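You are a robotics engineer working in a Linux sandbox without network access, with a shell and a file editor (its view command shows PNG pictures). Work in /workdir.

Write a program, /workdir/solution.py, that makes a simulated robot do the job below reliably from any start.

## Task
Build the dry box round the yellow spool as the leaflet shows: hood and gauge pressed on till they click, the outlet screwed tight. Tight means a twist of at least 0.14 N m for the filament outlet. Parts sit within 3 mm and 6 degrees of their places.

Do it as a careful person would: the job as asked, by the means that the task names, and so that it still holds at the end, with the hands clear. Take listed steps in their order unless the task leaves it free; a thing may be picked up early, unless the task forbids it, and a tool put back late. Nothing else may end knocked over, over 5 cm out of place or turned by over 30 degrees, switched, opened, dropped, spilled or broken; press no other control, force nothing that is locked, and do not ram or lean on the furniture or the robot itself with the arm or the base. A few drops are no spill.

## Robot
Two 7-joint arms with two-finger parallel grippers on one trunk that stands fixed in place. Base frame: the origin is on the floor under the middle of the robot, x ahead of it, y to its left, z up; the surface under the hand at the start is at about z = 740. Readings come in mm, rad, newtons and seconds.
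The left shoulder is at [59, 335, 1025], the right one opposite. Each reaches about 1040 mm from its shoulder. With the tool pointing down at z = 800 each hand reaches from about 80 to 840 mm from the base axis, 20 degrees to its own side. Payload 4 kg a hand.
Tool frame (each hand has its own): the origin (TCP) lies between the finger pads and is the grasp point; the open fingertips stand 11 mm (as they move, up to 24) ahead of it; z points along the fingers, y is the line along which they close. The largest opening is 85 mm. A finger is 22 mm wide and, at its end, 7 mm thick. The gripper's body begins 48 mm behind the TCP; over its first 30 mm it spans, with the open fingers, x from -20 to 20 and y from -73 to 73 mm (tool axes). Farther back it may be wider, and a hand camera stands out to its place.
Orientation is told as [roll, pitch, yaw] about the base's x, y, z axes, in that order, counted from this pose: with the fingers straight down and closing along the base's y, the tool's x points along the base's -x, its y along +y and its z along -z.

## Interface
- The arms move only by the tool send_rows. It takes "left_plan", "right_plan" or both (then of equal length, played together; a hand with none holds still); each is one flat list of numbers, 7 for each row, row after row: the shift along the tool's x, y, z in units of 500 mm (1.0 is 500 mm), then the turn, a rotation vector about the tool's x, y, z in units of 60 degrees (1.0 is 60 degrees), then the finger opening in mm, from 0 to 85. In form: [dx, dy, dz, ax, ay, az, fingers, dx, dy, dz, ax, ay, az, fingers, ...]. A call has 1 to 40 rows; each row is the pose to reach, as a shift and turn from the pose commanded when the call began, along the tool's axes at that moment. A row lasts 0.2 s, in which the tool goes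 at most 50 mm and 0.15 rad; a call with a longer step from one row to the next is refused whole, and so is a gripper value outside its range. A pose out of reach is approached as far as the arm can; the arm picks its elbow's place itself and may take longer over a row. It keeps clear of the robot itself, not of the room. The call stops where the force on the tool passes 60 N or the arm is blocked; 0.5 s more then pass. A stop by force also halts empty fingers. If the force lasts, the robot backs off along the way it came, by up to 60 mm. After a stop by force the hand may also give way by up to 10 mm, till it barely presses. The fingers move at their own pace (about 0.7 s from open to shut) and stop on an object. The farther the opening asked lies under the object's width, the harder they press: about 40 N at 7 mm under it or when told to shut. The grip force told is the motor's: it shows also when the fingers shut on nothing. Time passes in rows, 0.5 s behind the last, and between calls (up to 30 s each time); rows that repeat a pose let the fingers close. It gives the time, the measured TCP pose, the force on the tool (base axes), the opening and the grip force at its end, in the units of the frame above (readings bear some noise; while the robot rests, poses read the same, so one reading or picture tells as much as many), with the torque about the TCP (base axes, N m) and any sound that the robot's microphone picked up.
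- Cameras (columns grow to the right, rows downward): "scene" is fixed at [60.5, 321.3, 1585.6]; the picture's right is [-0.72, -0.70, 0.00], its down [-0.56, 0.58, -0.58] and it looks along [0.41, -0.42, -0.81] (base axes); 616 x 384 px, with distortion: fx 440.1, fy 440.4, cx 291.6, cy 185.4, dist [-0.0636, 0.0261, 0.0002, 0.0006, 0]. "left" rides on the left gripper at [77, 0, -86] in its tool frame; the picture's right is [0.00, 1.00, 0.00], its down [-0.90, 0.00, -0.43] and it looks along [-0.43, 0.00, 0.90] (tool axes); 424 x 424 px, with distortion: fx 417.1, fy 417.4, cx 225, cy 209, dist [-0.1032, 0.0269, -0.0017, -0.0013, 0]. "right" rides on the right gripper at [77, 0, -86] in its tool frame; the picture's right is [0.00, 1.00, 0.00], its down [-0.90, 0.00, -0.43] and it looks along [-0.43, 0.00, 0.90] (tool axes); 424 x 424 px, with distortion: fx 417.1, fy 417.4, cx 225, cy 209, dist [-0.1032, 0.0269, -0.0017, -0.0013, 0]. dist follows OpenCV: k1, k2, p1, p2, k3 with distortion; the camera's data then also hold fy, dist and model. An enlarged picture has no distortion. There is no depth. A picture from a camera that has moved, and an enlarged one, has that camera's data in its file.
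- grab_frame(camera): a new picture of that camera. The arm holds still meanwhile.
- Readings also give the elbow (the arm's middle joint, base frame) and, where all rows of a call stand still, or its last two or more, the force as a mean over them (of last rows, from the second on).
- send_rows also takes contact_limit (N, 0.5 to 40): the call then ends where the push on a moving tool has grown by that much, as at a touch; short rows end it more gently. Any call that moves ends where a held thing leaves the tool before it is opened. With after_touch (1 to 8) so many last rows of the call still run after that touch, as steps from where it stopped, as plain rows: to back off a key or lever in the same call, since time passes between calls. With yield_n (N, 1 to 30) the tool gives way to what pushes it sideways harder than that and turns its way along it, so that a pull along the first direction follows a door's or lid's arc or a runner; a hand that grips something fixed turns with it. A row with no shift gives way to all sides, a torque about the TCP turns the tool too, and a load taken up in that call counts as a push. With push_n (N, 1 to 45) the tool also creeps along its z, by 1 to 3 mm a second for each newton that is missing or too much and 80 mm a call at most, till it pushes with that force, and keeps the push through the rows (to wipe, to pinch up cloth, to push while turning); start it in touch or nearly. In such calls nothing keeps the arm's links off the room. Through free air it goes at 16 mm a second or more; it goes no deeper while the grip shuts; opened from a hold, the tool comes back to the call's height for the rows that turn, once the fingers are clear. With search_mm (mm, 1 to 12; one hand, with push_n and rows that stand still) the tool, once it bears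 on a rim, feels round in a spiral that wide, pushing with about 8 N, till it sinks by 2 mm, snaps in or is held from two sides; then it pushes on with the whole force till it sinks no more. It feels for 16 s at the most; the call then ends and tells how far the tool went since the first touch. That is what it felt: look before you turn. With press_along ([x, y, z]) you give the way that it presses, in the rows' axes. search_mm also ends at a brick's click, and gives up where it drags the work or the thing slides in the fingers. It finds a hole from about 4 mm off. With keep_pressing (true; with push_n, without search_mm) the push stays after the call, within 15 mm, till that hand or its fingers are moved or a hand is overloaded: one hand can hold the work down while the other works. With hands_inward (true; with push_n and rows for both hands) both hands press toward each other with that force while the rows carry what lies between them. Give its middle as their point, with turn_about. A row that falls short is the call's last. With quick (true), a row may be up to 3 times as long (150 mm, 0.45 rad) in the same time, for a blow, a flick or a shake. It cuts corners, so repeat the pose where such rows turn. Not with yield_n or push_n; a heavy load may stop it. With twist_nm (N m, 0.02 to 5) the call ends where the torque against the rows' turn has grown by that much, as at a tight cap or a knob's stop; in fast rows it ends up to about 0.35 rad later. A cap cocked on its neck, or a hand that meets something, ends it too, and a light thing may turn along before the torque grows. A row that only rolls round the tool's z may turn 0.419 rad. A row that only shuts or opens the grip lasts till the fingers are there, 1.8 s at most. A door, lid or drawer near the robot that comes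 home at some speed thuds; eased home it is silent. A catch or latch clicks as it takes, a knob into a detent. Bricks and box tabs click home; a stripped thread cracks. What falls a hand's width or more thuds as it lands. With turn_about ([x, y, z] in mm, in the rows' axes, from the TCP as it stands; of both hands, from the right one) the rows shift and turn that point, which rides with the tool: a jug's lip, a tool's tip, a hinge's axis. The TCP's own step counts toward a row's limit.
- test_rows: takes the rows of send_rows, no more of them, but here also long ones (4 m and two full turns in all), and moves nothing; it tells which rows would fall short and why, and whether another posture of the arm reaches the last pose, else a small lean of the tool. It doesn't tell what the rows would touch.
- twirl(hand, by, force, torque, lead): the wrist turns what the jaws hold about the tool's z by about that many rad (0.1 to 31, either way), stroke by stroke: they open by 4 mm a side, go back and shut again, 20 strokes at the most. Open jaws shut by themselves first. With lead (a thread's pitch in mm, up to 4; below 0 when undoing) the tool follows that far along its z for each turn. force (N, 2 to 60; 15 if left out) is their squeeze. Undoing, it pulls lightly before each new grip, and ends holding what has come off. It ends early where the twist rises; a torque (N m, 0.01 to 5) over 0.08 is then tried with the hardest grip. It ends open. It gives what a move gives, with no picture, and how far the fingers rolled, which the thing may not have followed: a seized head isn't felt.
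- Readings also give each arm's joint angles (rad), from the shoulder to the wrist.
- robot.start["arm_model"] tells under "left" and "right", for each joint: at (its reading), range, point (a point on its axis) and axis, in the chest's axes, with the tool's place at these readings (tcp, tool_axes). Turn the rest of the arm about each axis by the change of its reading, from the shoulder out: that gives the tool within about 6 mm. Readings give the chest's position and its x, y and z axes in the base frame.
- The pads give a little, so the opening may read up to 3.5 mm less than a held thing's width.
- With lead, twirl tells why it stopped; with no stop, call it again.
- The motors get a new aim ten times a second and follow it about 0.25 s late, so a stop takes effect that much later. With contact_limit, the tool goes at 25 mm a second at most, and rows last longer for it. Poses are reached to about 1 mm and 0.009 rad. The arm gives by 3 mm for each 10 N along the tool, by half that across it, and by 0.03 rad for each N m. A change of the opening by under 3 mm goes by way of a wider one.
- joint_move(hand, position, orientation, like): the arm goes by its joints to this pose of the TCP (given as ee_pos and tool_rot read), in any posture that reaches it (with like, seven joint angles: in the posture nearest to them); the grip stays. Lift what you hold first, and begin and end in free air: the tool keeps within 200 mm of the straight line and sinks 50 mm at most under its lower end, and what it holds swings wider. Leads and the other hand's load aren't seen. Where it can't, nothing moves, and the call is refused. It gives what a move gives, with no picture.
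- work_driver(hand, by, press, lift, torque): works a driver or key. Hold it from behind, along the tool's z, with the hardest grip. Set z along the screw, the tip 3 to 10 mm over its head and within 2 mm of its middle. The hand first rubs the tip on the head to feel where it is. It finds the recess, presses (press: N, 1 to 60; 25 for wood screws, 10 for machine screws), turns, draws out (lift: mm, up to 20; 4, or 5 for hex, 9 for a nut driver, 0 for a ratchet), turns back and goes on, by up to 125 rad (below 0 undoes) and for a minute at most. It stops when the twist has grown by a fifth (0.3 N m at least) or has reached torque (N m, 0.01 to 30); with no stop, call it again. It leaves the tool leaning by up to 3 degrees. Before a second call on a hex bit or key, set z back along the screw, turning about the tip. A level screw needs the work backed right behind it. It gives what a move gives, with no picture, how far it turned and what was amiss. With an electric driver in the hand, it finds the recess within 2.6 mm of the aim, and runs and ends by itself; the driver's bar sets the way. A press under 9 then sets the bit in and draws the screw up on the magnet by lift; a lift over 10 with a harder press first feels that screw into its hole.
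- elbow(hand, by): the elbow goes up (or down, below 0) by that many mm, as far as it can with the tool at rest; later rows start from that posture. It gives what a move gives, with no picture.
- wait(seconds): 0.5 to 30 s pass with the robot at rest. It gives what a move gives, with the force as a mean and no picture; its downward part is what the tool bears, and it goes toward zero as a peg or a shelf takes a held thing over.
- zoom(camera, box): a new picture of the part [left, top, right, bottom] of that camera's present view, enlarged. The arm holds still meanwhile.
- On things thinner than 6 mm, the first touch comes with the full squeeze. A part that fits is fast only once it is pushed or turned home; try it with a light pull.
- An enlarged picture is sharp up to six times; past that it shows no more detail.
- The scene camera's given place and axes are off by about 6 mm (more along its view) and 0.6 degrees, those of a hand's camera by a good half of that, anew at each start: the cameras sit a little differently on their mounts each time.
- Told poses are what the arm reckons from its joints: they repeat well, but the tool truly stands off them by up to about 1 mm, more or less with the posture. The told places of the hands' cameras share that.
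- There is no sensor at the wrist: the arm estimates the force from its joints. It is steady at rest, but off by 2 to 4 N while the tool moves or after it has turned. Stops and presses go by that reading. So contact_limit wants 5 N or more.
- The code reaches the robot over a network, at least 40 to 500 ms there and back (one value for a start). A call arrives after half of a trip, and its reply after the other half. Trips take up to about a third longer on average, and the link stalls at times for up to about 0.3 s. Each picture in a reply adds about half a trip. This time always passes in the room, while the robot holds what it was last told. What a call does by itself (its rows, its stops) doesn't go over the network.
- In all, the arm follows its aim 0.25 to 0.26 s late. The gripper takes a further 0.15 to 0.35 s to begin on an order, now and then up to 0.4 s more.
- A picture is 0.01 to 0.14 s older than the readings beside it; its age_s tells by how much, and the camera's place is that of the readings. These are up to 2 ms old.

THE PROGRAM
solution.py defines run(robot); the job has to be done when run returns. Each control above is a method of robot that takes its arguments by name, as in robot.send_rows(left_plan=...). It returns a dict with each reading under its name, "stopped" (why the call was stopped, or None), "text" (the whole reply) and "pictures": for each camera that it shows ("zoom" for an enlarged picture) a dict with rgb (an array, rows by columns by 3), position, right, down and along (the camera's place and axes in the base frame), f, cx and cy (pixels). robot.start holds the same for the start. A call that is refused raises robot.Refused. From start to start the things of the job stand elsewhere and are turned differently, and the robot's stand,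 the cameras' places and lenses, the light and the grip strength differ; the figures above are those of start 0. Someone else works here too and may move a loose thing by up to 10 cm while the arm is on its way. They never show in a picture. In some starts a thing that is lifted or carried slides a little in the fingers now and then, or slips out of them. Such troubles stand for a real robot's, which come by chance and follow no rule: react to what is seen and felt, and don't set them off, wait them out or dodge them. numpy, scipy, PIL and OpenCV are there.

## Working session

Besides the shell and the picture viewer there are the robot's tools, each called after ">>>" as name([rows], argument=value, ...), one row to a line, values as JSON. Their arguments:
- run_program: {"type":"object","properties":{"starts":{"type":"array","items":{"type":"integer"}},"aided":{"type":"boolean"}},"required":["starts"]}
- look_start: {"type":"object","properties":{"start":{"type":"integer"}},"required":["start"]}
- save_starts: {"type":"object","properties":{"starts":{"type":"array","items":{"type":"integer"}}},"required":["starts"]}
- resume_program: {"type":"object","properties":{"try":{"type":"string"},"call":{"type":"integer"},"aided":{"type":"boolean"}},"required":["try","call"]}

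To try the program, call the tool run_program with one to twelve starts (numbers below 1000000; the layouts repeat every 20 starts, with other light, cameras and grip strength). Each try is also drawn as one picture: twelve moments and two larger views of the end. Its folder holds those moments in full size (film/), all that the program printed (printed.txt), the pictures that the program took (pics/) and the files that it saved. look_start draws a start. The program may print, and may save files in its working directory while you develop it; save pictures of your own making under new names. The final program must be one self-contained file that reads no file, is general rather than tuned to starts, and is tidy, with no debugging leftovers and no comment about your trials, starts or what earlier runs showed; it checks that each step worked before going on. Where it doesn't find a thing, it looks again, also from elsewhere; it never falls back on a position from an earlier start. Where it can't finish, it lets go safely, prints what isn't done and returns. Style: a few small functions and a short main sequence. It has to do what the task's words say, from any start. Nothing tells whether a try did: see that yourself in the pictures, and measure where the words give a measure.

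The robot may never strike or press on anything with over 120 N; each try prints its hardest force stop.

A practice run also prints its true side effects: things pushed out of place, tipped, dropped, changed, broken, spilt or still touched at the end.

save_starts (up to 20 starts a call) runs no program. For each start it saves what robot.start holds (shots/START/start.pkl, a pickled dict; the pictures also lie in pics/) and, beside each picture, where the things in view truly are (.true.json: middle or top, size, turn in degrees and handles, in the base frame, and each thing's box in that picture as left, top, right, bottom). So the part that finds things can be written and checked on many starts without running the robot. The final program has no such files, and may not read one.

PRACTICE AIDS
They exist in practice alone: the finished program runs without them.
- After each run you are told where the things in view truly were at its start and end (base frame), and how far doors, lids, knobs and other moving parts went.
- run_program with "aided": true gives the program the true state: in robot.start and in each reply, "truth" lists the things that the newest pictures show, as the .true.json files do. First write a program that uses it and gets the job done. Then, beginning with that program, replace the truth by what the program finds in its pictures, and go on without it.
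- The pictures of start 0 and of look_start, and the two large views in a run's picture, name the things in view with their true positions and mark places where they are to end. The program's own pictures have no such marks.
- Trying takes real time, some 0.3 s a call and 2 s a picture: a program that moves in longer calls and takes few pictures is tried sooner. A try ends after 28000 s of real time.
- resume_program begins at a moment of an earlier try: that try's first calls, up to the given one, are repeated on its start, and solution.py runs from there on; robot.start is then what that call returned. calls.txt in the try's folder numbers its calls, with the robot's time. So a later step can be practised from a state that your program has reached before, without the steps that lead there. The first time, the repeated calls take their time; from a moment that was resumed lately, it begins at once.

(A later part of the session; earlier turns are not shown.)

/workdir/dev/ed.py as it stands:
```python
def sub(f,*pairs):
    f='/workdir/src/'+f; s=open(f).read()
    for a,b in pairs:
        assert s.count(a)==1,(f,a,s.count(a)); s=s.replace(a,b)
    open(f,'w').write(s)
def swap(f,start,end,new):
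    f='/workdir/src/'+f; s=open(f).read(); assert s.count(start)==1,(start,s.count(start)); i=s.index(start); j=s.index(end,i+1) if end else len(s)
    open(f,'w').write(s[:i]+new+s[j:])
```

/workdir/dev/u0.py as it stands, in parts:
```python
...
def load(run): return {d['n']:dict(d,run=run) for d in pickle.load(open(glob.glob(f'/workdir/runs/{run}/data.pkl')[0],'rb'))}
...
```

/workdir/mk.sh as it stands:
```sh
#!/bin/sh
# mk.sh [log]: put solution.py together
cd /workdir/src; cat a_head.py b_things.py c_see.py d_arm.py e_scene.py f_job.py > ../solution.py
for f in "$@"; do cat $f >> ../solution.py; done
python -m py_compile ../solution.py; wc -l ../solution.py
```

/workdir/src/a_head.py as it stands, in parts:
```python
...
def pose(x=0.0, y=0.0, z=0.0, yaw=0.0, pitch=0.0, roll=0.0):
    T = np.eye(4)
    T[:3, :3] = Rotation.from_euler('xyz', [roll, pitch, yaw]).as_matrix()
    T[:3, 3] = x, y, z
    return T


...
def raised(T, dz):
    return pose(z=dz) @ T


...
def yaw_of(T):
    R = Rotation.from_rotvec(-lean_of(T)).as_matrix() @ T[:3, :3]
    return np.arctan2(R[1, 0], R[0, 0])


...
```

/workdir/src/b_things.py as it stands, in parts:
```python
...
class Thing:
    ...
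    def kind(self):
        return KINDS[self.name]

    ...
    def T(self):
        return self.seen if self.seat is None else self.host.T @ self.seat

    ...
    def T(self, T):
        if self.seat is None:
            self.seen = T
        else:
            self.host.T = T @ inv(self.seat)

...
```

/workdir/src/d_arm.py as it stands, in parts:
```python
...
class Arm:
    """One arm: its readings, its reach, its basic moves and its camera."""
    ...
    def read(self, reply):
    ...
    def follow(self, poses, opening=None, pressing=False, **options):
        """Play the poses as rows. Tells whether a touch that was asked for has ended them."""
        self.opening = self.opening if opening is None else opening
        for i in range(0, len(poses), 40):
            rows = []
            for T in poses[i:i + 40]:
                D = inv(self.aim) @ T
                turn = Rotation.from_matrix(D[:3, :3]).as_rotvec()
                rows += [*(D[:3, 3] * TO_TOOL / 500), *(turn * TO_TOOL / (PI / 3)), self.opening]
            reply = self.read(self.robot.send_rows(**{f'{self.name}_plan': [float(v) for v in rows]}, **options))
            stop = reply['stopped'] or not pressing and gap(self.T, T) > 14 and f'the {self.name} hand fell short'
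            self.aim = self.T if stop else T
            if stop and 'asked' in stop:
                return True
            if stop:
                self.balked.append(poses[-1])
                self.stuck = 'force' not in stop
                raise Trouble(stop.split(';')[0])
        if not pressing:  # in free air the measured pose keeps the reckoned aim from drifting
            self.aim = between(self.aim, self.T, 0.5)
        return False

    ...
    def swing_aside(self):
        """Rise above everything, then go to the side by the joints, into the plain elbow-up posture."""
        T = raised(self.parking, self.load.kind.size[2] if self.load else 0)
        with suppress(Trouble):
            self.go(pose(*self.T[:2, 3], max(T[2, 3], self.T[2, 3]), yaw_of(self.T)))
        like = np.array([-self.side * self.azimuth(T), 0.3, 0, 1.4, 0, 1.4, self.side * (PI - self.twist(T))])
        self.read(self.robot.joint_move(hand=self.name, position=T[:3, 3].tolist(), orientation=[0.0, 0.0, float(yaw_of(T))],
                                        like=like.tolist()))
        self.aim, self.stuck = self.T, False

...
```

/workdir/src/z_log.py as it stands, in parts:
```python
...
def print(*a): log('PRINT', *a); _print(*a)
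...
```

```bash
cd /workdir; cd dev; python - <<'E'
from ed import *
sub('d_arm.py',("self.stuck = 'force' not in stop","self.stuck = 'force' not in stop and 'held thing' not in stop"),
("""        T = raised(self.parking, self.load.kind.size[2] if self.load else 0)
""","""        T, self.stuck = raised(self.parking, 60 * bool(self.load)), False
"""),("self.aim, self.stuck = self.T, False","self.aim = self.T"))
E
cd ..; grep -l "LOWER outlet True" runs/0[345]*/log.txt | wc -l;  grep -B1 "heard.*pop" runs/0[345]*/log.txt | cut -c1-170; echo; grep -h "zoom \[" runs/0[345]*/log.txt | cut -c1-100 | head; echo; grep -h "stopped" runs/0[345]*/log.txt | sed 's/.*stopped/stopped/; s/row [0-9]*//; s/(\(left\|right\) hand)//; s/[0-9.]* N//; s/\].*//' | cut -c1-90 | sort | uniq -c | sort -rn | head -20
```

```text
51
runs/036_start0/log.txt- 245  416.7   LOWER outlet True proud -0.4 F 5.2 lag [-0.3 -0.2  3.8] stretch 565
runs/036_start0/log.txt: 246  419.9        send_rows ['heard: pop'] [353.5, -87.9, 957.8]
--
runs/036_start18/log.txt- 243  416.7   LOWER outlet True proud -0.2 F 8.88 lag [ 0.3 -0.6  5.3] stretch 607
runs/036_start18/log.txt: 244  420.0        send_rows ['heard: pop'] [489.9, -23.1, 958.7]
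--
runs/045_start58/log.txt- 202  358.0    grip 0.88 [  1.1  -0.  -39.4] lean [ 0.1 -0. ] w 44.5  [ 0.7 -0.6 -1.6]  truetilt 0
runs/045_start58/log.txt: 212  372.7        send_rows ['heard: snap, pop', 'stopped in row 2 (right hand): the held thing left the tool; the commanded pose is now the mea
--
runs/045_start58/log.txt- 236  431.4 PICK gauge left [451.  75. 953.] twist 5.54 lean 0.0 cost 15 True
runs/045_start58/log.txt: 241  447.4        send_rows ['heard: pop'] [450.7, 75.0, 968.8]
--
runs/047_start84/log.txt- 213  408.2    grip 0.83 [  0.2   0.  -31.9] lean [0. 0.] w 44.5  [-1.1 -0.2  0.1]  truetilt 1
runs/047_start84/log.txt: 224  427.4        send_rows ['heard: snap, pop'] [600.2, 13.4, 953.5]
--
runs/050_start68/log.txt- 366  664.3    grip 0.87 [  0.6  -0.  -32. ] lean [0. 0.] w 25.5  [ 0.6  0.  -0. ]  truetilt 0
runs/050_start68/log.txt: 373  673.9        send_rows ['heard: pop'] [573.3, 51.1, 958.3]
--
runs/052_start116/log.txt- 264  409.4   LOWER outlet True proud -0.3 F 0.69 lag [-0.4 -0.2  3.9] stretch 573
runs/052_start116/log.txt: 265  412.5        send_rows ['heard: pop'] [422.8, -43.1, 957.9]
--
runs/052_start128/log.txt- 264  416.3   LOWER outlet True proud -1.2 F 7.37 lag [-0.2  0.8  3. ] stretch 633
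runs/052_start128/log.txt: 265  419.5        send_rows ['heard: pop'] [572.2, 51.1, 958.9]


    111 stopped: the twist at the wrist rose to the torque asked for'
     44 stopped in  : the held thing left the tool; the commanded pose is now the measured one'
     44 stopped in  : the held thing left the tool
      9 stopped in  : the force on the tool passed its limit at  (the readings are from after the 
      8 stopped in  : the force on the tool passed its limit at  (the readings are from after the'
      1 stopped on purpose. Still to fit: gauge, outlet
      1 stopped in  : the force on the tool passed its limit at  (the readings are from after t'
      1 stopped : the held thing left the tool; the commanded pose is now the measured one'
```

```bash
cd /workdir; grep -A14 "snap, pop" runs/047_start84/log.txt | cut -c1-150 | head -5; tail -6 runs/047_start84/log.txt | cut -c1-150; grep -B3 -A4 "heard: pop" runs/050_start68/log.txt | cut -c1-150;  for f in runs/04[5-9]*/log.txt runs/05*/log.txt; do grep -q "LOWER outlet True" $f && echo "$(grep -c 'heard.*pop' $f) $(grep -B3 -m1 'LOWER outlet True' $f | grep -E 'track|grip|LOWER' | tail -3 | sed 's/.*ERR//; s/.* w [0-9.]* //; s/truetilt//; s/.*LOWER outlet True//' | tr '\n' ' ')"; done | sort | cut -c1-150
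cat > src/z_exp.py <<'E'


# ================================================================ development: experiment at the thread's start
def run(robot):
    arm = Arm(robot, 'left'); arm.opening = 0
    def show(tag):
        r = arm.read(robot.wait(seconds=0.5)) if 0 else LASTR[0]
        print(tag, arm.T[:3, 3].round(1), round(yaw_of(arm.T), 2), 'F', r['left_contact_force'], 'M', r['left_wrist_torque'], 'w', arm.width, r['left_gripper_force'], arm.heard)
    LASTR = [robot.start]; rd = arm.read
    arm.read = lambda r: (LASTR.__setitem__(0, r), rd(r))[1]
    show('start')
    for k in range(12):
        arm.follow([raised(arm.aim @ pose(yaw=-0.13), -0.13 / 4)], pressing=True); show(k)
E
./mk.sh z_exp.py
```

```text
 224  427.4        send_rows ['heard: snap, pop'] [600.2, 13.4, 953.5]
 224  427.4   LOWER gauge True proud 0.1 F 1.71 lag [-0.1  0.1  1.8] stretch 669
 230  437.8    examine outlet 0.94 [ 422 -103  754] yaw -2 tilt 0 ERR [ 0.7 -0.8  0. ]  truetilt 0
 232  440.2    examine outlet 0.99 [ 421 -102  754] yaw -2 tilt 0 ERR [ 0.2 -0.2  0. ]  truetilt 0
 232  440.2 PICK outlet left [ 421. -102.  772.] twist 2.93 lean 0.0 cost 3 True
 280  631.8        twirl ['fingers rolled: 0.105'] [500.0, 39.9, 961.6]
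 282  645.5        twirl ['fingers rolled: 0.0', 'stopped: the twist at the wrist rose to the torque asked for'] [499.2, 40.3, 962.3]
 286  651.8    track hood True 0.66 [552  26 850] yaw 165 tilt 0 ERR [-0.5  0.5  0. ] 0.1 truetilt 0
 294  666.2        send_rows ['heard: snap'] [548.6, 27.2, 975.0]
 294  666.2   LOWER hood True proud 0.5 F 3.51 lag [ 0.2 -0.2  3.1] stretch 629
 296  669.4 PRINT The dry box is built.
 363  661.7    grip 0.85 [  0.6  -0.  -32. ] lean [0. 0.] w 25.5  [ 0.3 -0.1  0.1]  truetilt 0
 364  661.7    track hood True 0.41 [588   0 850] yaw 107 tilt 0 ERR [-0.3  0.4 -0. ] -0.4 truetilt 0
 366  664.3    grip 0.87 [  0.6  -0.  -32. ] lean [0. 0.] w 25.5  [ 0.6  0.  -0. ]  truetilt 0
 373  673.9        send_rows ['heard: pop'] [573.3, 51.1, 958.3]
 376  678.1   LOWER outlet True proud -0.7 F 5.68 lag [0.2 0.4 3.4] stretch 632
 381  694.6        twirl ['fingers rolled: 1.449'] [572.8, 51.5, 961.1]
 383  705.8        twirl ['fingers rolled: 1.449'] [572.6, 51.2, 961.4]
 385  717.0        twirl ['fingers rolled: 1.449'] [572.4, 51.4, 961.1]
0  [ 0.1  0.2 -0. ] 0.2  0  [-0.  0. -0.]   1  proud -0.0 F 4.94 lag [ 0.6 -0.3  2.9] stretch 661 
0  [ 0.1 -0.2  0.9]   0  [-0.3  0.2 -0.1]   1  proud 0.2 F 8.29 lag [0.5 0.1 3.9] stretch 493 
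0  [ 0.2  1.1 -0. ] -0.6  0  [ 0.6  0.4 -0.4]   0  proud -0.4 F 5.24 lag [0.6 0.9 5.2] stretch 691 
0  [ 0.3  0.3 -0. ] -0.0  0  [ 0.6  0.5 -0. ]   1  proud 0.1 F 7.19 lag [-0.2  0.1  2.9] stretch 529 
0  [ 0.4  0.6 -0. ] -0.2  0  [ 0.1 -0.2  0. ]   1  proud 0.0 F 4.52 lag [ 0.6 -0.2  4.2] stretch 575 
0  [ 0.4  0.6 -0. ] 0.3  0  [ 0.5 -0.2  0.6]   1  proud 0.1 F 9.05 lag [-0.8  0.   2.9] stretch 544 
0  [ 0.4 -0.4 -0. ] -0.4  0  [-0.   0.5  0.3]   1  proud -0.1 F 3.11 lag [-0.3 -0.3  4.3] stretch 615 
0  [ 0.6 -0.2 -0. ] 0.5  0  [ 0.6  0.2 -0.2]   0  proud -0.2 F 7.74 lag [ 0.4 -0.5  4. ] stretch 619 
0  [ 0.7  0.3 -0. ] -0.4  0  [-0.  -0.2  0.6]   1  proud 0.1 F 7.05 lag [ 0.3 -0.2  2.9] stretch 639 
0  [ 1.1 -0.2  0. ] 0.4  0  [0.7 0.6 0.3]   0  proud 0.4 F 4.94 lag [-0.2  0.1  3.4] stretch 664 
0  [-0.   0.6  0. ] -0.1  0  [-0.2  1.2  0.3]   0  proud -0.3 F 5.04 lag [ 0.5 -0.   3. ] stretch 588 
0  [-0.   0.6 -0. ] 0.3  0  [ 0.7  0.  -0.9]   0  proud -0.4 F 5.85 lag [ 0.1 -0.7  3.6] stretch 618 
0  [-0.1  0.3  0. ] 0.6  0  [-0.1 -0.6  0.2]   1  proud 0.4 F 4.29 lag [-0.3  0.6  4.6] stretch 667 
0  [-0.1  0.9 -0. ] -0.3  0  [ 0.5  0.4 -0.5]   1  proud -0.4 F 6.42 lag [0.2 0.6 3.8] stretch 688 
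0  [-0.1 -0.   0. ] 1.0  0  [-0.2  0.2  0.3]   1  proud 0.3 F 6.61 lag [0.1 0.5 4.5] stretch 666 
0  [-0.1 -0.1  0. ] -0.2  0  [ 0.2 -0.2 -0.8]   1  proud -0.6 F 7.32 lag [-0.1  0.2  3.5] stretch 566 
0  [-0.2  0.5  0. ] 0.2  0  [ 0.1 -0.1 -0.4]   0  proud -0.0 F 8.43 lag [ 0.3 -0.4  4. ] stretch 622 
0  [-0.2 -0.5  0.4]   1  [-0.2 -0.2  0.7]   0  proud 0.2 F 6.65 lag [ 0.1 -0.1  2.7] stretch 359 
0  [-0.3  0.  -0. ] 0.3  0  [ 0.1 -0.5  0.4]   0  proud 0.2 F 6.0 lag [-0.5  0.6  4.5] stretch 659 
0  [-0.3  0.5 -0. ] -0.1  0  [-0.5  0.4 -0. ]   1  proud 0.3 F 6.75 lag [-0.1 -0.4  3.2] stretch 625 
0  [-0.4  0.  -0. ] 0.1  0  [ 1.  -0.  -0.7]   1  proud -0.4 F 2.22 lag [-0.5  0.2  2.3] stretch 690 
0  [-0.7 -0.1  0. ] -0.3  0  [ 0.1  0.5 -0.9]   0  proud -0.5 F 10.81 lag [0.2 0.6 3.7] stretch 532 
0  [-0.7 -0.1 -0. ] -0.5  0  [-0.4 -0.3 -0.9]   1  proud -0.5 F 5.72 lag [-0.2  0.   3.9] stretch 612 
0  [-0.9  0.5  0.4]   1  [-0.7  0.7  0.7]   0  proud 0.2 F 4.1 lag [-0.1 -1.   2.8] stretch 359 
0  [-2.  -0.7 -0. ] 0.2  0  [-1.2  0.1 -1.1]   1  proud -1.1 F 4.66 lag [-0.1 -0.6  3.4] stretch 628 
0  [0. 0. 0.] -0.2  0  [-0.2 -0.5 -0. ]   1  proud -0.0 F 7.17 lag [ 0.2 -0.2  4.6] stretch 665 
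0  [0.1 0.7 0. ] -0.6  0  [ 0.3 -0.5  0.1]   1  proud 0.1 F 1.14 lag [0.4 0.1 2.7] stretch 633 
0  [0.2 0.2 0. ] -0.5  0  [ 0.7 -0.7  0.8]   0  proud 0.2 F 7.93 lag [ 0.5 -0.4  4.4] stretch 600 
0  [0.2 0.7 0. ] -0.1  0  [ 0.3 -0.1 -0.5]   0  proud -0.1 F 6.6 lag [0.1 0.9 4.1] stretch 573 
0  [0.3 0.5 0. ] -0.4  0  [ 0.6 -0.7  0.2]   1  proud 0.1 F 5.52 lag [ 0.5 -0.3  4.4] stretch 587 
1  [ 0.8  1.  -0. ] -0.6  0  [ 0.5  0.6 -0.1]   0  proud 0.0 F 4.84 lag [ 0.  -0.   2.8] stretch 581 
1  [-0.2 -0.4  0. ] -0.5  0  [-0.2  0.3  0.1]   1  proud -0.3 F 0.69 lag [-0.4 -0.2  3.9] stretch 573 
1  [-0.3  0.4 -0. ] -0.4  0  [ 0.6  0.  -0. ]   0  proud -0.7 F 5.68 lag [0.2 0.4 3.4] stretch 632 
1  [0.1 0.5 0. ] 0.1  0  [ 0.8 -0.2 -1.2]   0  proud -1.2 F 7.37 lag [-0.2  0.8  3. ] stretch 633 
2  [-0.2  0.2  0.2]   1  [-0.1  0.5  0.3]   1  proud 0.0 F 0.41 lag [ 0.1 -0.1  2.4] stretch 596 
1296 ../solution.py
```

>>> resume_program(try="052_start116", call=264)

```text
start 116: the program ran to its end; ended at 419 s after 12 calls; force stops 0; side effects: db outlet is still touched; picture: runs/053_start116/film.png
truly, at the start (base frame, mm): dry box base middle [419.0, 11.0, 760.0], turned 94.0 degrees; spool roller middle [308.0, 105.0, 753.0], turned -61.0 degrees; spool roller middle [375.0, 176.0, 753.0], turned -92.0 degrees; desiccant pod middle [275.0, -4.0, 749.0], turned -97.0 degrees; small filament spool middle [544.0, 128.0, 817.0], turned -53.0 degrees; dry box hood middle [425.0, -327.0, 840.0], turned -87.0 degrees; humidity gauge middle [367.0, -157.0, 749.0], turned -109.0 degrees; filament outlet middle [240.0, -166.0, 754.0], turned 44.0 degrees; spool chock middle [544.0, 128.0, 753.0], turned -53.0 degrees; outlet stand middle [275.0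, -80.0, 747.0], turned -90.0 degrees; dry box leaflet middle [771.0, -2.0, 873.0], turned -91.0 degrees
truly, at the end (base frame, mm): dry box base middle [419.0, 11.0, 760.0], turned 94.0 degrees; spool roller middle [423.0, -31.0, 774.0], turned -86.0 degrees; desiccant pod middle [420.0, 10.0, 759.0], turned -137.0 degrees; small filament spool middle [420.0, 11.0, 842.0], turned -86.0 degrees; dry box hood middle [419.0, 11.0, 850.0], turned -87.0 degrees; humidity gauge middle [416.0, 60.0, 931.0], turned -112.0 degrees; filament outlet middle [422.0, -43.0, 940.0], turned 106.0 degrees; outlet stand middle [275.0, -80.0, 747.0], turned -90.0 degrees; spool chock middle [544.0, 128.0, 753.0], turned -53.0 degrees; red motor lead middle [399.0, -500.0, 743.0]; red plug middle [275.0, -526.0, 746.0], turned 90.0 degrees; dry box leaflet middle [771.0, -2.0, 873.0], turned -91.0 degrees; red plug middle [275.0, -474.0, 746.0], turned 90.0 degrees; green plug middle [311.0, -669.0, 746.0], turned 0.0 degrees; green plug middle [259.0, -669.0, 746.0], turned 0.0 degrees; stepper driver unit middle [410.0, -765.0, 757.0], turned -90.0 degrees
start [422.4 -42.8 958.3] 2.42 F [-0.9, -2.7, 0.8] M [0.93, 0.41, 0.09] w 25.5 30.7 []
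0 [422.4 -42.8 958.3] 2.29 F [0.5, -3.1, 0.6] M [0.97, 0.58, 0.01] w 25.5 30.8 []
1 [422.6 -42.9 958.1] 2.16 F [-0.3, -4.5, 0.5] M [0.82, 0.56, 0.04] w 25.5 30.6 ['pop']
2 [422.6 -42.9 958. ] 2.03 F [0.8, -4.9, 1.0] M [0.97, 0.7, -0.06] w 25.5 31.1 ['pop']
3 [422.8 -42.9 958. ] 1.9 F [-0.3, -2.7, 0.4] M [0.77, 0.18, -0.12] w 25.5 30.1 ['pop']
4 [422.9 -42.9 958. ] 1.77 F [-1.3, -2.0, 1.0] M [0.54, 0.07, -0.11] w 25.5 31.0 ['pop']
5 [422.8 -42.9 958. ] 1.64 F [-0.7, -3.4, 0.8] M [0.71, 0.05, -0.09] w 25.5 30.6 ['pop']
6 [422.9 -42.9 957.9] 1.51 F [0.9, -3.2, -0.5] M [0.51, 0.29, -0.05] w 25.5 30.9 ['pop']
7 [422.9 -42.9 957.9] 1.38 F [-0.7, -3.8, 0.8] M [0.6, 0.13, -0.04] w 25.5 30.5 ['pop']
8 [422.9 -43.  957.9] 1.25 F [0.2, -4.2, 0.6] M [0.71, 0.34, -0.1] w 25.5 31.3 ['pop']
9 [422.9 -43.  957.8] 1.12 F [-0.2, -3.3, 1.6] M [0.57, 0.24, 0.0] w 25.5 30.8 ['pop']
10 [422.9 -43.1 957.8] 0.99 F [1.4, -2.8, 2.4] M [0.55, 0.24, -0.11] w 25.5 31.0 ['pop']
11 [423.  -43.1 957.8] 0.86 F [-0.1, -2.4, 1.6] M [0.35, 0.02, -0.1] w 25.5 30.9 ['pop']
```

```bash
cd /workdir; ls; cat mk.sh; wc -l src/*.py; cat src/z_exp.py
```

```text
__pycache__
dev
mk.sh
mont.py
old
pics
runs
shots
solution.py
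src
start0
tab.py
#!/bin/sh
# mk.sh [log]: put solution.py together
cd /workdir/src; cat a_head.py b_things.py c_see.py d_arm.py e_scene.py f_job.py > ../solution.py
for f in "$@"; do cat $f >> ../solution.py; done
python -m py_compile ../solution.py; wc -l ../solution.py
  134 src/a_head.py
  216 src/b_things.py
  248 src/c_see.py
  164 src/d_arm.py
  116 src/e_scene.py
  405 src/f_job.py
   26 src/z_drop.py
   13 src/z_exp.py
   63 src/z_log.py
   18 src/z_resume.py
   14 src/z_shape.py
   11 src/z_twist.py
 1428 total


# ================================================================ development: experiment at the thread's start
def run(robot):
    arm = Arm(robot, 'left'); arm.opening = 0
    def show(tag):
        r = arm.read(robot.wait(seconds=0.5)) if 0 else LASTR[0]
        print(tag, arm.T[:3, 3].round(1), round(yaw_of(arm.T), 2), 'F', r['left_contact_force'], 'M', r['left_wrist_torque'], 'w', arm.width, r['left_gripper_force'], arm.heard)
    LASTR = [robot.start]; rd = arm.read
    arm.read = lambda r: (LASTR.__setitem__(0, r), rd(r))[1]
    show('start')
    for k in range(12):
        arm.follow([raised(arm.aim @ pose(yaw=-0.13), -0.13 / 4)], pressing=True); show(k)
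```

```bash
cd /workdir; cat src/f_job.py
```

```text
# ---------------------------------------------------------------- choosing holds, seats and ways

@dataclass
class Hold:
    """A way to take a part."""
    cost: float
    arm: Arm
    hand: np.ndarray    # the hand's pose
    grip: np.ndarray    # the part's pose in the hand
    width: float        # between the pads
    final: bool         # whether the part can be fitted from this hold, or only set aside


class Planner:
    def __init__(self, scene, arms):
        self.scene, self.arms = scene, arms

    def cost(self, arm, hand, opening, ignore):
        """How awkward it is for this arm to come down to this pose."""
        stretch, twist, tilt, crowded = arm.stretch(hand), arm.twist(hand), tilt_of(hand), 0
        if not arm.reaches(hand):
            return 2000
        for margin, penalty in ((30, 15), (18, 40), (10, 100), (2, 1000)):
            if self.scene.floor(arm, [hand], opening, margin, ignore)[0] < hand[2, 3]:
                break
            crowded += penalty
        cramped = max(0, 280 - stretch, 230 - (hand @ pose(z=arm.WRIST))[0, 3])
        return (crowded + 0.6 * max(0, stretch - 630) + 3 * cramped + 40 * tilt * (2 + tilt) + 2 * abs(twist - arm.twist(arm.T))
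                + 200 * max(0, 0.5 + tilt / 2 - min(twist, 2 * PI - twist))
                + 150 * sum(gap(hand, T) < 70 and angle(hand, T) < 0.5 for T in arm.balked))

    def best_seat(self, arm, part, grip):
        """The cost and the pose, in the host's frame, of the handiest free seat."""
        built, options = self.scene.built(), []
        for seat in part.seats:
            if all(gap(seat, p.seat) > 1 for p in built if p.name == part.name):
                hand = part.host.T @ seat @ inv(grip)
                strokes = (0, -PI / 4, -PI / 2) if part.name == 'outlet' else (0,)
                cost = max(self.cost(arm, hand @ pose(yaw=a), part.kind.release, [part, *built]) for a in strokes)
                options.append((cost + self.later_cost(part, part.host.T @ seat), seat))
        return min(options, key=first)

    def later_cost(self, part, T):
        """How far the arms would have to stretch for what goes onto this part, with it at T."""
        return sum(min(max(0, a.stretch(raised(T @ p.seats[0], 40)) - 640, a.stretch(raised(p.T, 40)) - 680) for a in self.arms)
                   for p in self.scene.parts if p.host is part and p.T is not None)

    def free_spots(self, arm, part):
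        """A few spots on the table that are clear of the rest and near the part, the best first."""
        spots, (length, _, height) = grid(np.arange(350, 600, 30), np.arange(-240, 250, 30), TABLE).reshape(-1, 3), part.kind.size
        if lies_flat(part.name, part.T):
            spots = np.r_[spots, [[*part.middle[:2], TABLE]]]
        cost = sum(penalty * (t.top(spots, margin + max(0, t.kind.size[2] - height) / 4 + length / 2 - 20) > 0)
                   for t in self.scene.known() if t is not part for margin, penalty in ((35, 2000), (55, 300), (80, 60)))
        cost = cost + 5 * np.maximum(0, norm((spots - arm.shoulder)[:, :2], axis=1) - 600) + norm(spots - part.middle, axis=1)
        for _ in range(3):
            spot = spots[np.argmin(cost)]
            yield spot
            cost += 200 * (norm(spots - spot, axis=1) < 90)

    def free_place(self, arm, part, grip, width):
        """The cost and the pose of a place where the part would stand clear of the rest, and upright if it can."""
        tip, options = 1.05 if part.kind.size[2] < 20 else PI / 2, []  # from there a flat part falls upright by itself
        for spot in self.free_spots(arm, part):
            for L in turns(12, pitches=(0, -tip, tip) if tilt_of(part.T) > 1 and not part.kind.lying else (0,)):
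                T = pose(*spot) @ raised(L, -LOOKS[part.name].lowest(L) * (tilt_of(L) > 1))
                options.append((self.cost(arm, T @ inv(grip), width + 12, [part]) + 300 * (tilt_of(T) > 1), T))
            if min(options, key=first)[0] < 600:
                break
        return min(options, key=first)

    def holds(self, part, arms, final):
        """The plain holds of a part, or the slanted and crosswise ones that get it out of a tight or fallen place."""
        kind, tilt = part.kind, tilt_of(part.T)
        ways = [(pose(*kind.grasp, side), kind.width) for side in ((0, PI) if part.name == 'hood' else (0,))]
        if lies_flat(part.name, part.T):
            ways = [] if final else [(local, kind.lying[0]) for local in kind.lying[1]]
        elif not final and not kind.lying:
            sides = [(0, kind.width), (PI / 2, kind.size[0])][:1 + (part.name == 'roller')]
            ways = [(pose(0, 0, 13 if tilt < 2.3 else kind.size[2] - 13, yaw, s * (tilt - lean)) @ pose(z=tip_length(width) - 3.5), width)
                    for (yaw, width), lean, s in product(sides, (0, 0.3, 0.6, 0.8, 0.96, 1.12), (-1, 1))]
            if abs(tilt - PI / 2) < 0.3:  # it has rolled, and may lie against something: take it by its ends
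                width = kind.size[2] - 1
                ways += [(pose(0, 0, width / 2, PI / 2, roll=s * PI / 2) @ pose(x, 0, tip_length(width) - 7), width)
                         for x, s in product((0, -6, 6), (-1, 1))]
        for arm, (local, width) in product(arms, ways):
            grip, hands = inv(local), [H for H in (part.T @ turn @ local for turn in kind.turns) if tilt_of(H) < 1.15]
            costs = [self.cost(arm, H, width + 17, [part]) for H in hands]
            if min(costs, default=1000) < 1000:
                placing = (self.best_seat(arm, part, grip)[0] + 25 * abs(yaw_of(local)) if final else
                           self.free_place(arm, part, grip, width)[0] * 0.8 + 90)
                yield Hold(placing + min(costs), arm, hands[np.argmin(costs)], grip, width, final)

    def hold(self, part, arms):
        """The handiest hold, if there is any."""
        holds = list(self.holds(part, arms, True))
        if all(h.cost > 200 for h in holds):
            holds += self.holds(part, arms, False)
        return min((h for h in holds if h.cost < 1000), key=lambda h: h.cost, default=None)

    def route(self, arm, goal):
        """The way to the goal. A load goes low and round other things; an empty hand goes over them."""
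        aside, options = np.cross((goal - arm.aim)[:3, 3], [0, 0, 1]), []
        low, high = sorted((arm.aim[2, 3], goal[2, 3]))
        for bow in (0, -0.1, 0.1, -0.2, 0.2, -0.35, 0.35) if arm.load else (0,):
            way = arm.sweep(goal, bow * aside)
            z = self.scene.floor(arm, way, arm.opening, 22 if arm.load else 70) + 14
            z = np.max([z, np.r_[z[1:], z[-1]], np.r_[z[0], z[:-1]]], axis=0)
            z = np.minimum(np.maximum.accumulate(z), np.maximum.accumulate(z[::-1])[::-1])
            way[:, 2, 3] = np.maximum(z, low if arm.load else high)
            astray = bow and any(arm.stretch(T) < 290 or T[0, 3] < 230 or T[1, 3] > 300 or not arm.reaches(T) for T in way[3:-3])
            options.append((np.mean(way[:, 2, 3] - low + 50) * (1 + 2.7 * bow ** 2) + 1000 * astray, way))
        return min(options, key=first)[1]

    def host_views(self, arm, part, hover):
        """From where the camera sees the host past the part in the hand, the handiest first."""
        offsets = {'spool': [(0, -75, 30), (0, 75, 30)], 'hood': [(-45, 0, 0), (-55, -40, 0), (-55, 40, 0)]}
        views = [hover @ pose(*offset) for offset in offsets.get(part.name, [(0, 0, 35), (-20, 50, 60), (-20, -50, 60)])]
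        lifts = [max(0, z + 10 - H[2, 3]) for H, z in zip(views, self.scene.floor(arm, views, arm.width, 15))]
        options = [(self.cost(arm, raised(H, dz), arm.width, self.scene.built()) + dz, raised(H, dz)) for H, dz in zip(views, lifts)]
        return [H for _, H in sorted(options, key=lambda option: option[0] // (20 if part.name == 'spool' else 500))]


# ---------------------------------------------------------------- the job

class Job:
    def __init__(self, robot):
        self.robot, self.scene = robot, Scene()
        self.arms = [Arm(robot, 'right'), Arm(robot, 'left')]
        self.planner = Planner(self.scene, self.arms)
        self.fitter = None  # the arm that fitted the last part

    # ---- moving about and looking round

    def travel(self, arm, goal):
        for other in self.arms:
            if other is not arm and goal is not arm.parking:
                self.park(other)
        near = norm((goal - arm.aim)[:2, 3]) < 35 and angle(goal, arm.aim) < 0.28
        arm.go(*([] if near else self.planner.route(arm, goal)), goal)

    def park(self, arm):
        if arm.contorted():
            arm.swing_aside()
        elif gap(arm.T, arm.parking) > 20:
            self.travel(arm, arm.parking)

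    def get_ready(self):
        """Find out how each camera sits and what the table looks like to it, then where everything stands."""
        scene, views = self.scene, []
        for arm in self.arms:
            arm.swing_aside()
        for arm in self.arms:
            fingers = arm.finger_pictures()
            for vantage in arm.vantages[:2]:
                self.travel(arm, vantage)
                whole = arm.picture()
                if vantage is arm.vantages[0]:
                    arm.take_wood(whole)
                views.append(arm.view_of(whole))
                fingers += arm.finger_pictures()
            arm.mount = find_mount([View(p, np.eye(4), CAMERA, arm.wood) for p in fingers])
        scene.leaflet.T = find_leaflet(views)[1]
        self.survey([scene.base, *scene.parts], [scene.stand])
        spool = scene.named('spool')
        scene.chock.T = raised(spool.T, TABLE - spool.T[2, 3])

    def survey(self, needed, optional=()):
        """Look for these things from one vantage after another, till each has been seen well."""
        scores = dict.fromkeys([*needed, *optional], FAIR)
        arms = sorted(self.arms, key=lambda a: -gap(a.T, a.parking))
        for k, arm in [(k, a) for group in ((1, 0), (2, 3, 4)) for a in arms for k in group]:
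            wanted = [t for t in (scores if k < 2 else needed) if scores[t] < (GOOD if k < 2 else FAIR + 0.05)]
            if not wanted:
                return
            self.travel(arm, arm.vantages[k])
            view = arm.look()
            for thing in wanted:
                score, T = self.scene.find(arm, view, thing)
                if score > scores[thing]:
                    scores[thing], thing.T = score, T
        for thing in needed:
            if scores[thing] == FAIR:
                raise Failure(f'the {thing.name} is nowhere to be seen')

    # ---- taking a part and putting it down

    def approach(self, part):
        """Close in on the part, looking from high up and from near, until it is right under a hand."""
        arms, looks = self.arms, 0
        for _ in range(10):
            hold = self.planner.hold(part, arms)
            if not hold:
                self.survey([part])
                raise Trouble('no hand can take it')
            if looks == 2:
                return hold
            arm, before, (x, y, _) = hold.arm, part.T, part.middle
            if arm.contorted() and not looks:
                self.park(arm)
            high = pose(x, y, max(1000, TABLE + 2.05 * part.kind.size[0]), yaw_of(hold.hand)) @ pose(x=-30)
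            self.travel(arm, hold.hand @ pose(z=65) if looks and not lies_flat(part.name, part.T) else high)
            found = self.scene.spot(arm, part)
            if not found and not looks:
                self.survey([part])
            arms, looks = ([arm], looks + 1) if found and gap(part.T, before) < 15 else (self.arms, 0)
        raise Trouble('it could not be closed in on')

    def pick(self, part):
        hold = self.approach(part)
        arm, hand = hold.arm, hold.hand
        if angle(hand, arm.aim) > 0.14 or gap(hand, arm.aim) > 90:
            self.travel(arm, hand @ pose(z=65))
        arm.go(hand @ pose(z=50), hand @ pose(z=24), step=8, opening=hold.width + 17)
        if arm.go(hand, step=6, contact_limit=10) and gap(arm.T, hand) > 2.5:
            arm.balked.append(hand)
            raise Trouble('the fingers met something on the way to it')
        arm.fingers(0)
        if abs(arm.width - hold.width) > 3.5:
            raise Trouble('the fingers missed it')
        arm.load, arm.grip = part, hold.grip
        arm.go(raised(arm.aim, 16), step=8)
        self.scene.check_grip(arm)
        if (hold.grip - arm.grip)[2, 3] > 4:
            self.put_down(arm, part.T)
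            raise Trouble('it slid in the fingers')
        return hold

    def lower(self, arm, part, target, entry):
        """Creep down until the part clicks or bears. Tells whether it is home, by its click or else by its height."""
        kind, hand = part.kind, target @ inv(arm.grip)
        arm.go(raised(hand, entry + 3), step=12)
        arm.go(raised(hand, entry))
        rest, before = arm.lift_force, len(arm.heard)
        while 'snap' not in arm.heard[before:]:
            arm.follow([raised(arm.aim, -kind.creep * k) for k in (0.5, 1, 1, 1)], pressing=True)
            proud, lag = arm.T[2, 3] - hand[2, 3], arm.T[2, 3] - arm.aim[2, 3]
            push = max(5.0, kind.click * (proud < 2.5))
            if arm.lift_force - rest > push or lag > 1.3 * push or proud < -6 - kind.play:
                break
        return 'snap' in arm.heard[before:] if kind.click else -2 - kind.play < proud < kind.play

    def let_go(self, arm, opening):
        arm.follow([raised(arm.aim, (arm.T - arm.aim)[2, 3] * k) for k in (0.4, 0.8)], pressing=True)
        arm.fingers(opening, pressing=True)
        arm.load.T, arm.load, arm.grip = arm.T @ arm.grip, None, np.eye(4)

    def withdraw(self, arm):
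        arm.go(arm.aim @ pose(z=45), step=15)
        arm.go(raised(arm.aim, 35), opening=85)

    def put_down(self, arm, place):
        part = arm.load
        self.lower(arm, part, place, 3)
        self.let_go(arm, arm.width + 12)
        part.T = place if tilt_of(place) > 1.2 else pose(*place[:2, 3], place[2, 3] if tilt_of(place) < 1 else TABLE, yaw_of(place))
        self.withdraw(arm)

    def set_aside(self, arm):
        """Stand the part in the hand on a free spot, to be taken afresh."""
        place = self.planner.free_place(arm, arm.load, arm.grip, arm.width)[1]
        self.travel(arm, raised(place, 22) @ inv(arm.grip))
        self.scene.check_grip(arm)
        self.put_down(arm, place)

    def back_off(self):
        """After a mishap: put down what is still held, open the fingers and draw back."""
        for arm in self.arms:
            if arm.stuck:
                arm.swing_aside()
            if arm.opening < 85:
                arm.aim = arm.T
                arm.fingers(arm.opening)
                if arm.load and arm.width > 8:
                    return self.set_aside(arm)
                if arm.load:
                    arm.load.T = pose(*arm.T[:2, 3], TABLE + arm.load.kind.rest, yaw_of(arm.T @ arm.grip))
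                    arm.load, arm.grip = None, np.eye(4)
                arm.fingers(min(84, arm.width + 14))
                self.withdraw(arm)

    # ---- fitting a part

    def line_up(self, arm, part):
        """Carry the part to its host and measure both. Returns the seat in the host's frame."""
        host, misses = part.host, 0
        for _ in range(6):
            seat, before = self.planner.best_seat(arm, part, arm.grip)[1], host.T
            views = self.planner.host_views(arm, part, raised(host.T @ seat, part.kind.over) @ inv(arm.grip))
            self.travel(arm, views[misses % len(views)])
            self.scene.check_grip(arm)
            if tilt_of(arm.grip) > 0.2:
                raise Trouble('it has turned in the fingers')
            if self.scene.track(arm, host):
                if gap(host.T, before) < 6:
                    return seat
            elif not self.scene.spot(arm, host) or gap(host.T, before) < 6:
                misses += 1
                if misses == 3:
                    break
        self.set_aside(arm)
        self.survey([host])
        raise Trouble(f'the {host.name} was not where it had been')

    def insert(self, arm, part):
        """Set the part into its seat. Returns that seat."""
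        kind = part.kind
        for nudge in (0, 0, 1, -1):
            seat = self.line_up(arm, part)
            arm.grip = pose(x=nudge) @ arm.grip
            target = part.host.T @ seat
            hover = raised(target, kind.over) @ inv(arm.grip)
            arm.go(raised(hover, max(0, (arm.aim - hover)[2, 3])), hover)
            touched = kind.over > 60 and arm.go(raised(hover, 45 - kind.over), step=10, contact_limit=8)
            if not touched:
                if not nudge:
                    self.scene.check_grip(arm)
                if self.lower(arm, part, target, kind.entry):
                    return seat
            arm.go(hover, step=12)
        raise Trouble('it does not go into its place')

    def press_hood(self):
        """Push the hood home again by its handle, after its catch has let go."""
        hood = self.scene.named('hood')
        ways = product(self.arms, [pose(4, 0, 199.5 + tip_length(0)) @ turn for turn in turns(4)])
        arm, local = min(ways, key=lambda way: self.planner.cost(way[0], hood.T @ way[1], 0, self.scene.built()))
        self.travel(arm, raised(hood.T @ local, 60))
        self.scene.track(arm, hood)
        arm.fingers(0)
        if not self.lower(arm, hood, hood.T @ local, 10) and gap(arm.T, hood.T @ local) > 2:
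            raise Trouble('the hood does not go home again')
        self.withdraw(arm)

    def screw_tight(self, arm, outlet):
        """Run the outlet in by quarter turns, which keep the fingers off the hood's handle, then tighten it little by little."""
        start = pose(z=34.5, yaw=-0.05)
        if gap(arm.aim, outlet.T @ start) > 20:
            self.travel(arm, raised(outlet.T @ start, 60))
            if not self.scene.track(arm, outlet.host):
                self.survey([outlet.host])
                raise Trouble('the box has been moved')
            arm.go(raised(outlet.T @ start, 25), opening=38)
        for _ in range(22):
            if arm.stroke(outlet.T @ start, 1.45, 0.06) and any(arm.stroke(outlet.T @ start, 0.1, TIGHT) for _ in range(8)):
                return self.withdraw(arm)
        outlet.seat = None
        raise Trouble('it does not get tight')

    def fit(self, part):
        """Take the part and set it into its seat."""
        for _ in range(4):
            hold = self.pick(part)
            if hold.final:
                break
            self.set_aside(hold.arm)
        else:
            raise Trouble('it still stands awkwardly')
        arm = hold.arm
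        seat = self.insert(arm, part)
        if part.name == 'outlet':  # its thread is started while it is still held
            arm.follow([raised(arm.aim @ pose(yaw=-a), -a / 4) for a in np.linspace(0, PI / 2, 13)], pressing=True)
        self.let_go(arm, part.kind.release)
        if part.name != 'outlet':
            self.withdraw(arm)
            if not part.kind.click and not self.scene.sits_well(arm, part, seat):
                self.travel(arm, arm.aim @ pose(25, 30, 30))
                if not self.scene.sits_well(arm, part, seat):
                    raise Trouble('it is not seen in its place')
        part.seat, self.fitter = seat, arm

    def build(self, part):
        for _ in range(7):
            try:
                self.back_off()
                if part.seat is None:
                    self.fit(part)
                return part.name == 'outlet' and self.screw_tight(self.fitter, part)
            except (Trouble, self.robot.Refused) as trouble:
                print(f'Trouble with the {part.name}: {trouble}')
        raise Failure(f'the {part.name} could not be fitted')

    def clear_hands(self):
        for _ in range(3):
            try:
                self.back_off()
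                for arm in self.arms:
                    self.park(arm)
                return
            except (Trouble, self.robot.Refused) as trouble:
                print(f'Trouble in clearing the hands: {trouble}')


def run(robot):
    job = Job(robot)
    try:
        job.get_ready()
        for part in job.scene.parts:
            job.build(part)
        if any('pop' in arm.heard for arm in job.arms):
            job.press_hood()
        print('The dry box is built.')
    except (Failure, Trouble, robot.Refused) as trouble:
        print(f'Not done: {trouble}. Still to fit:', ', '.join(p.name for p in job.scene.parts if p.seat is None))
    job.clear_hands()
```

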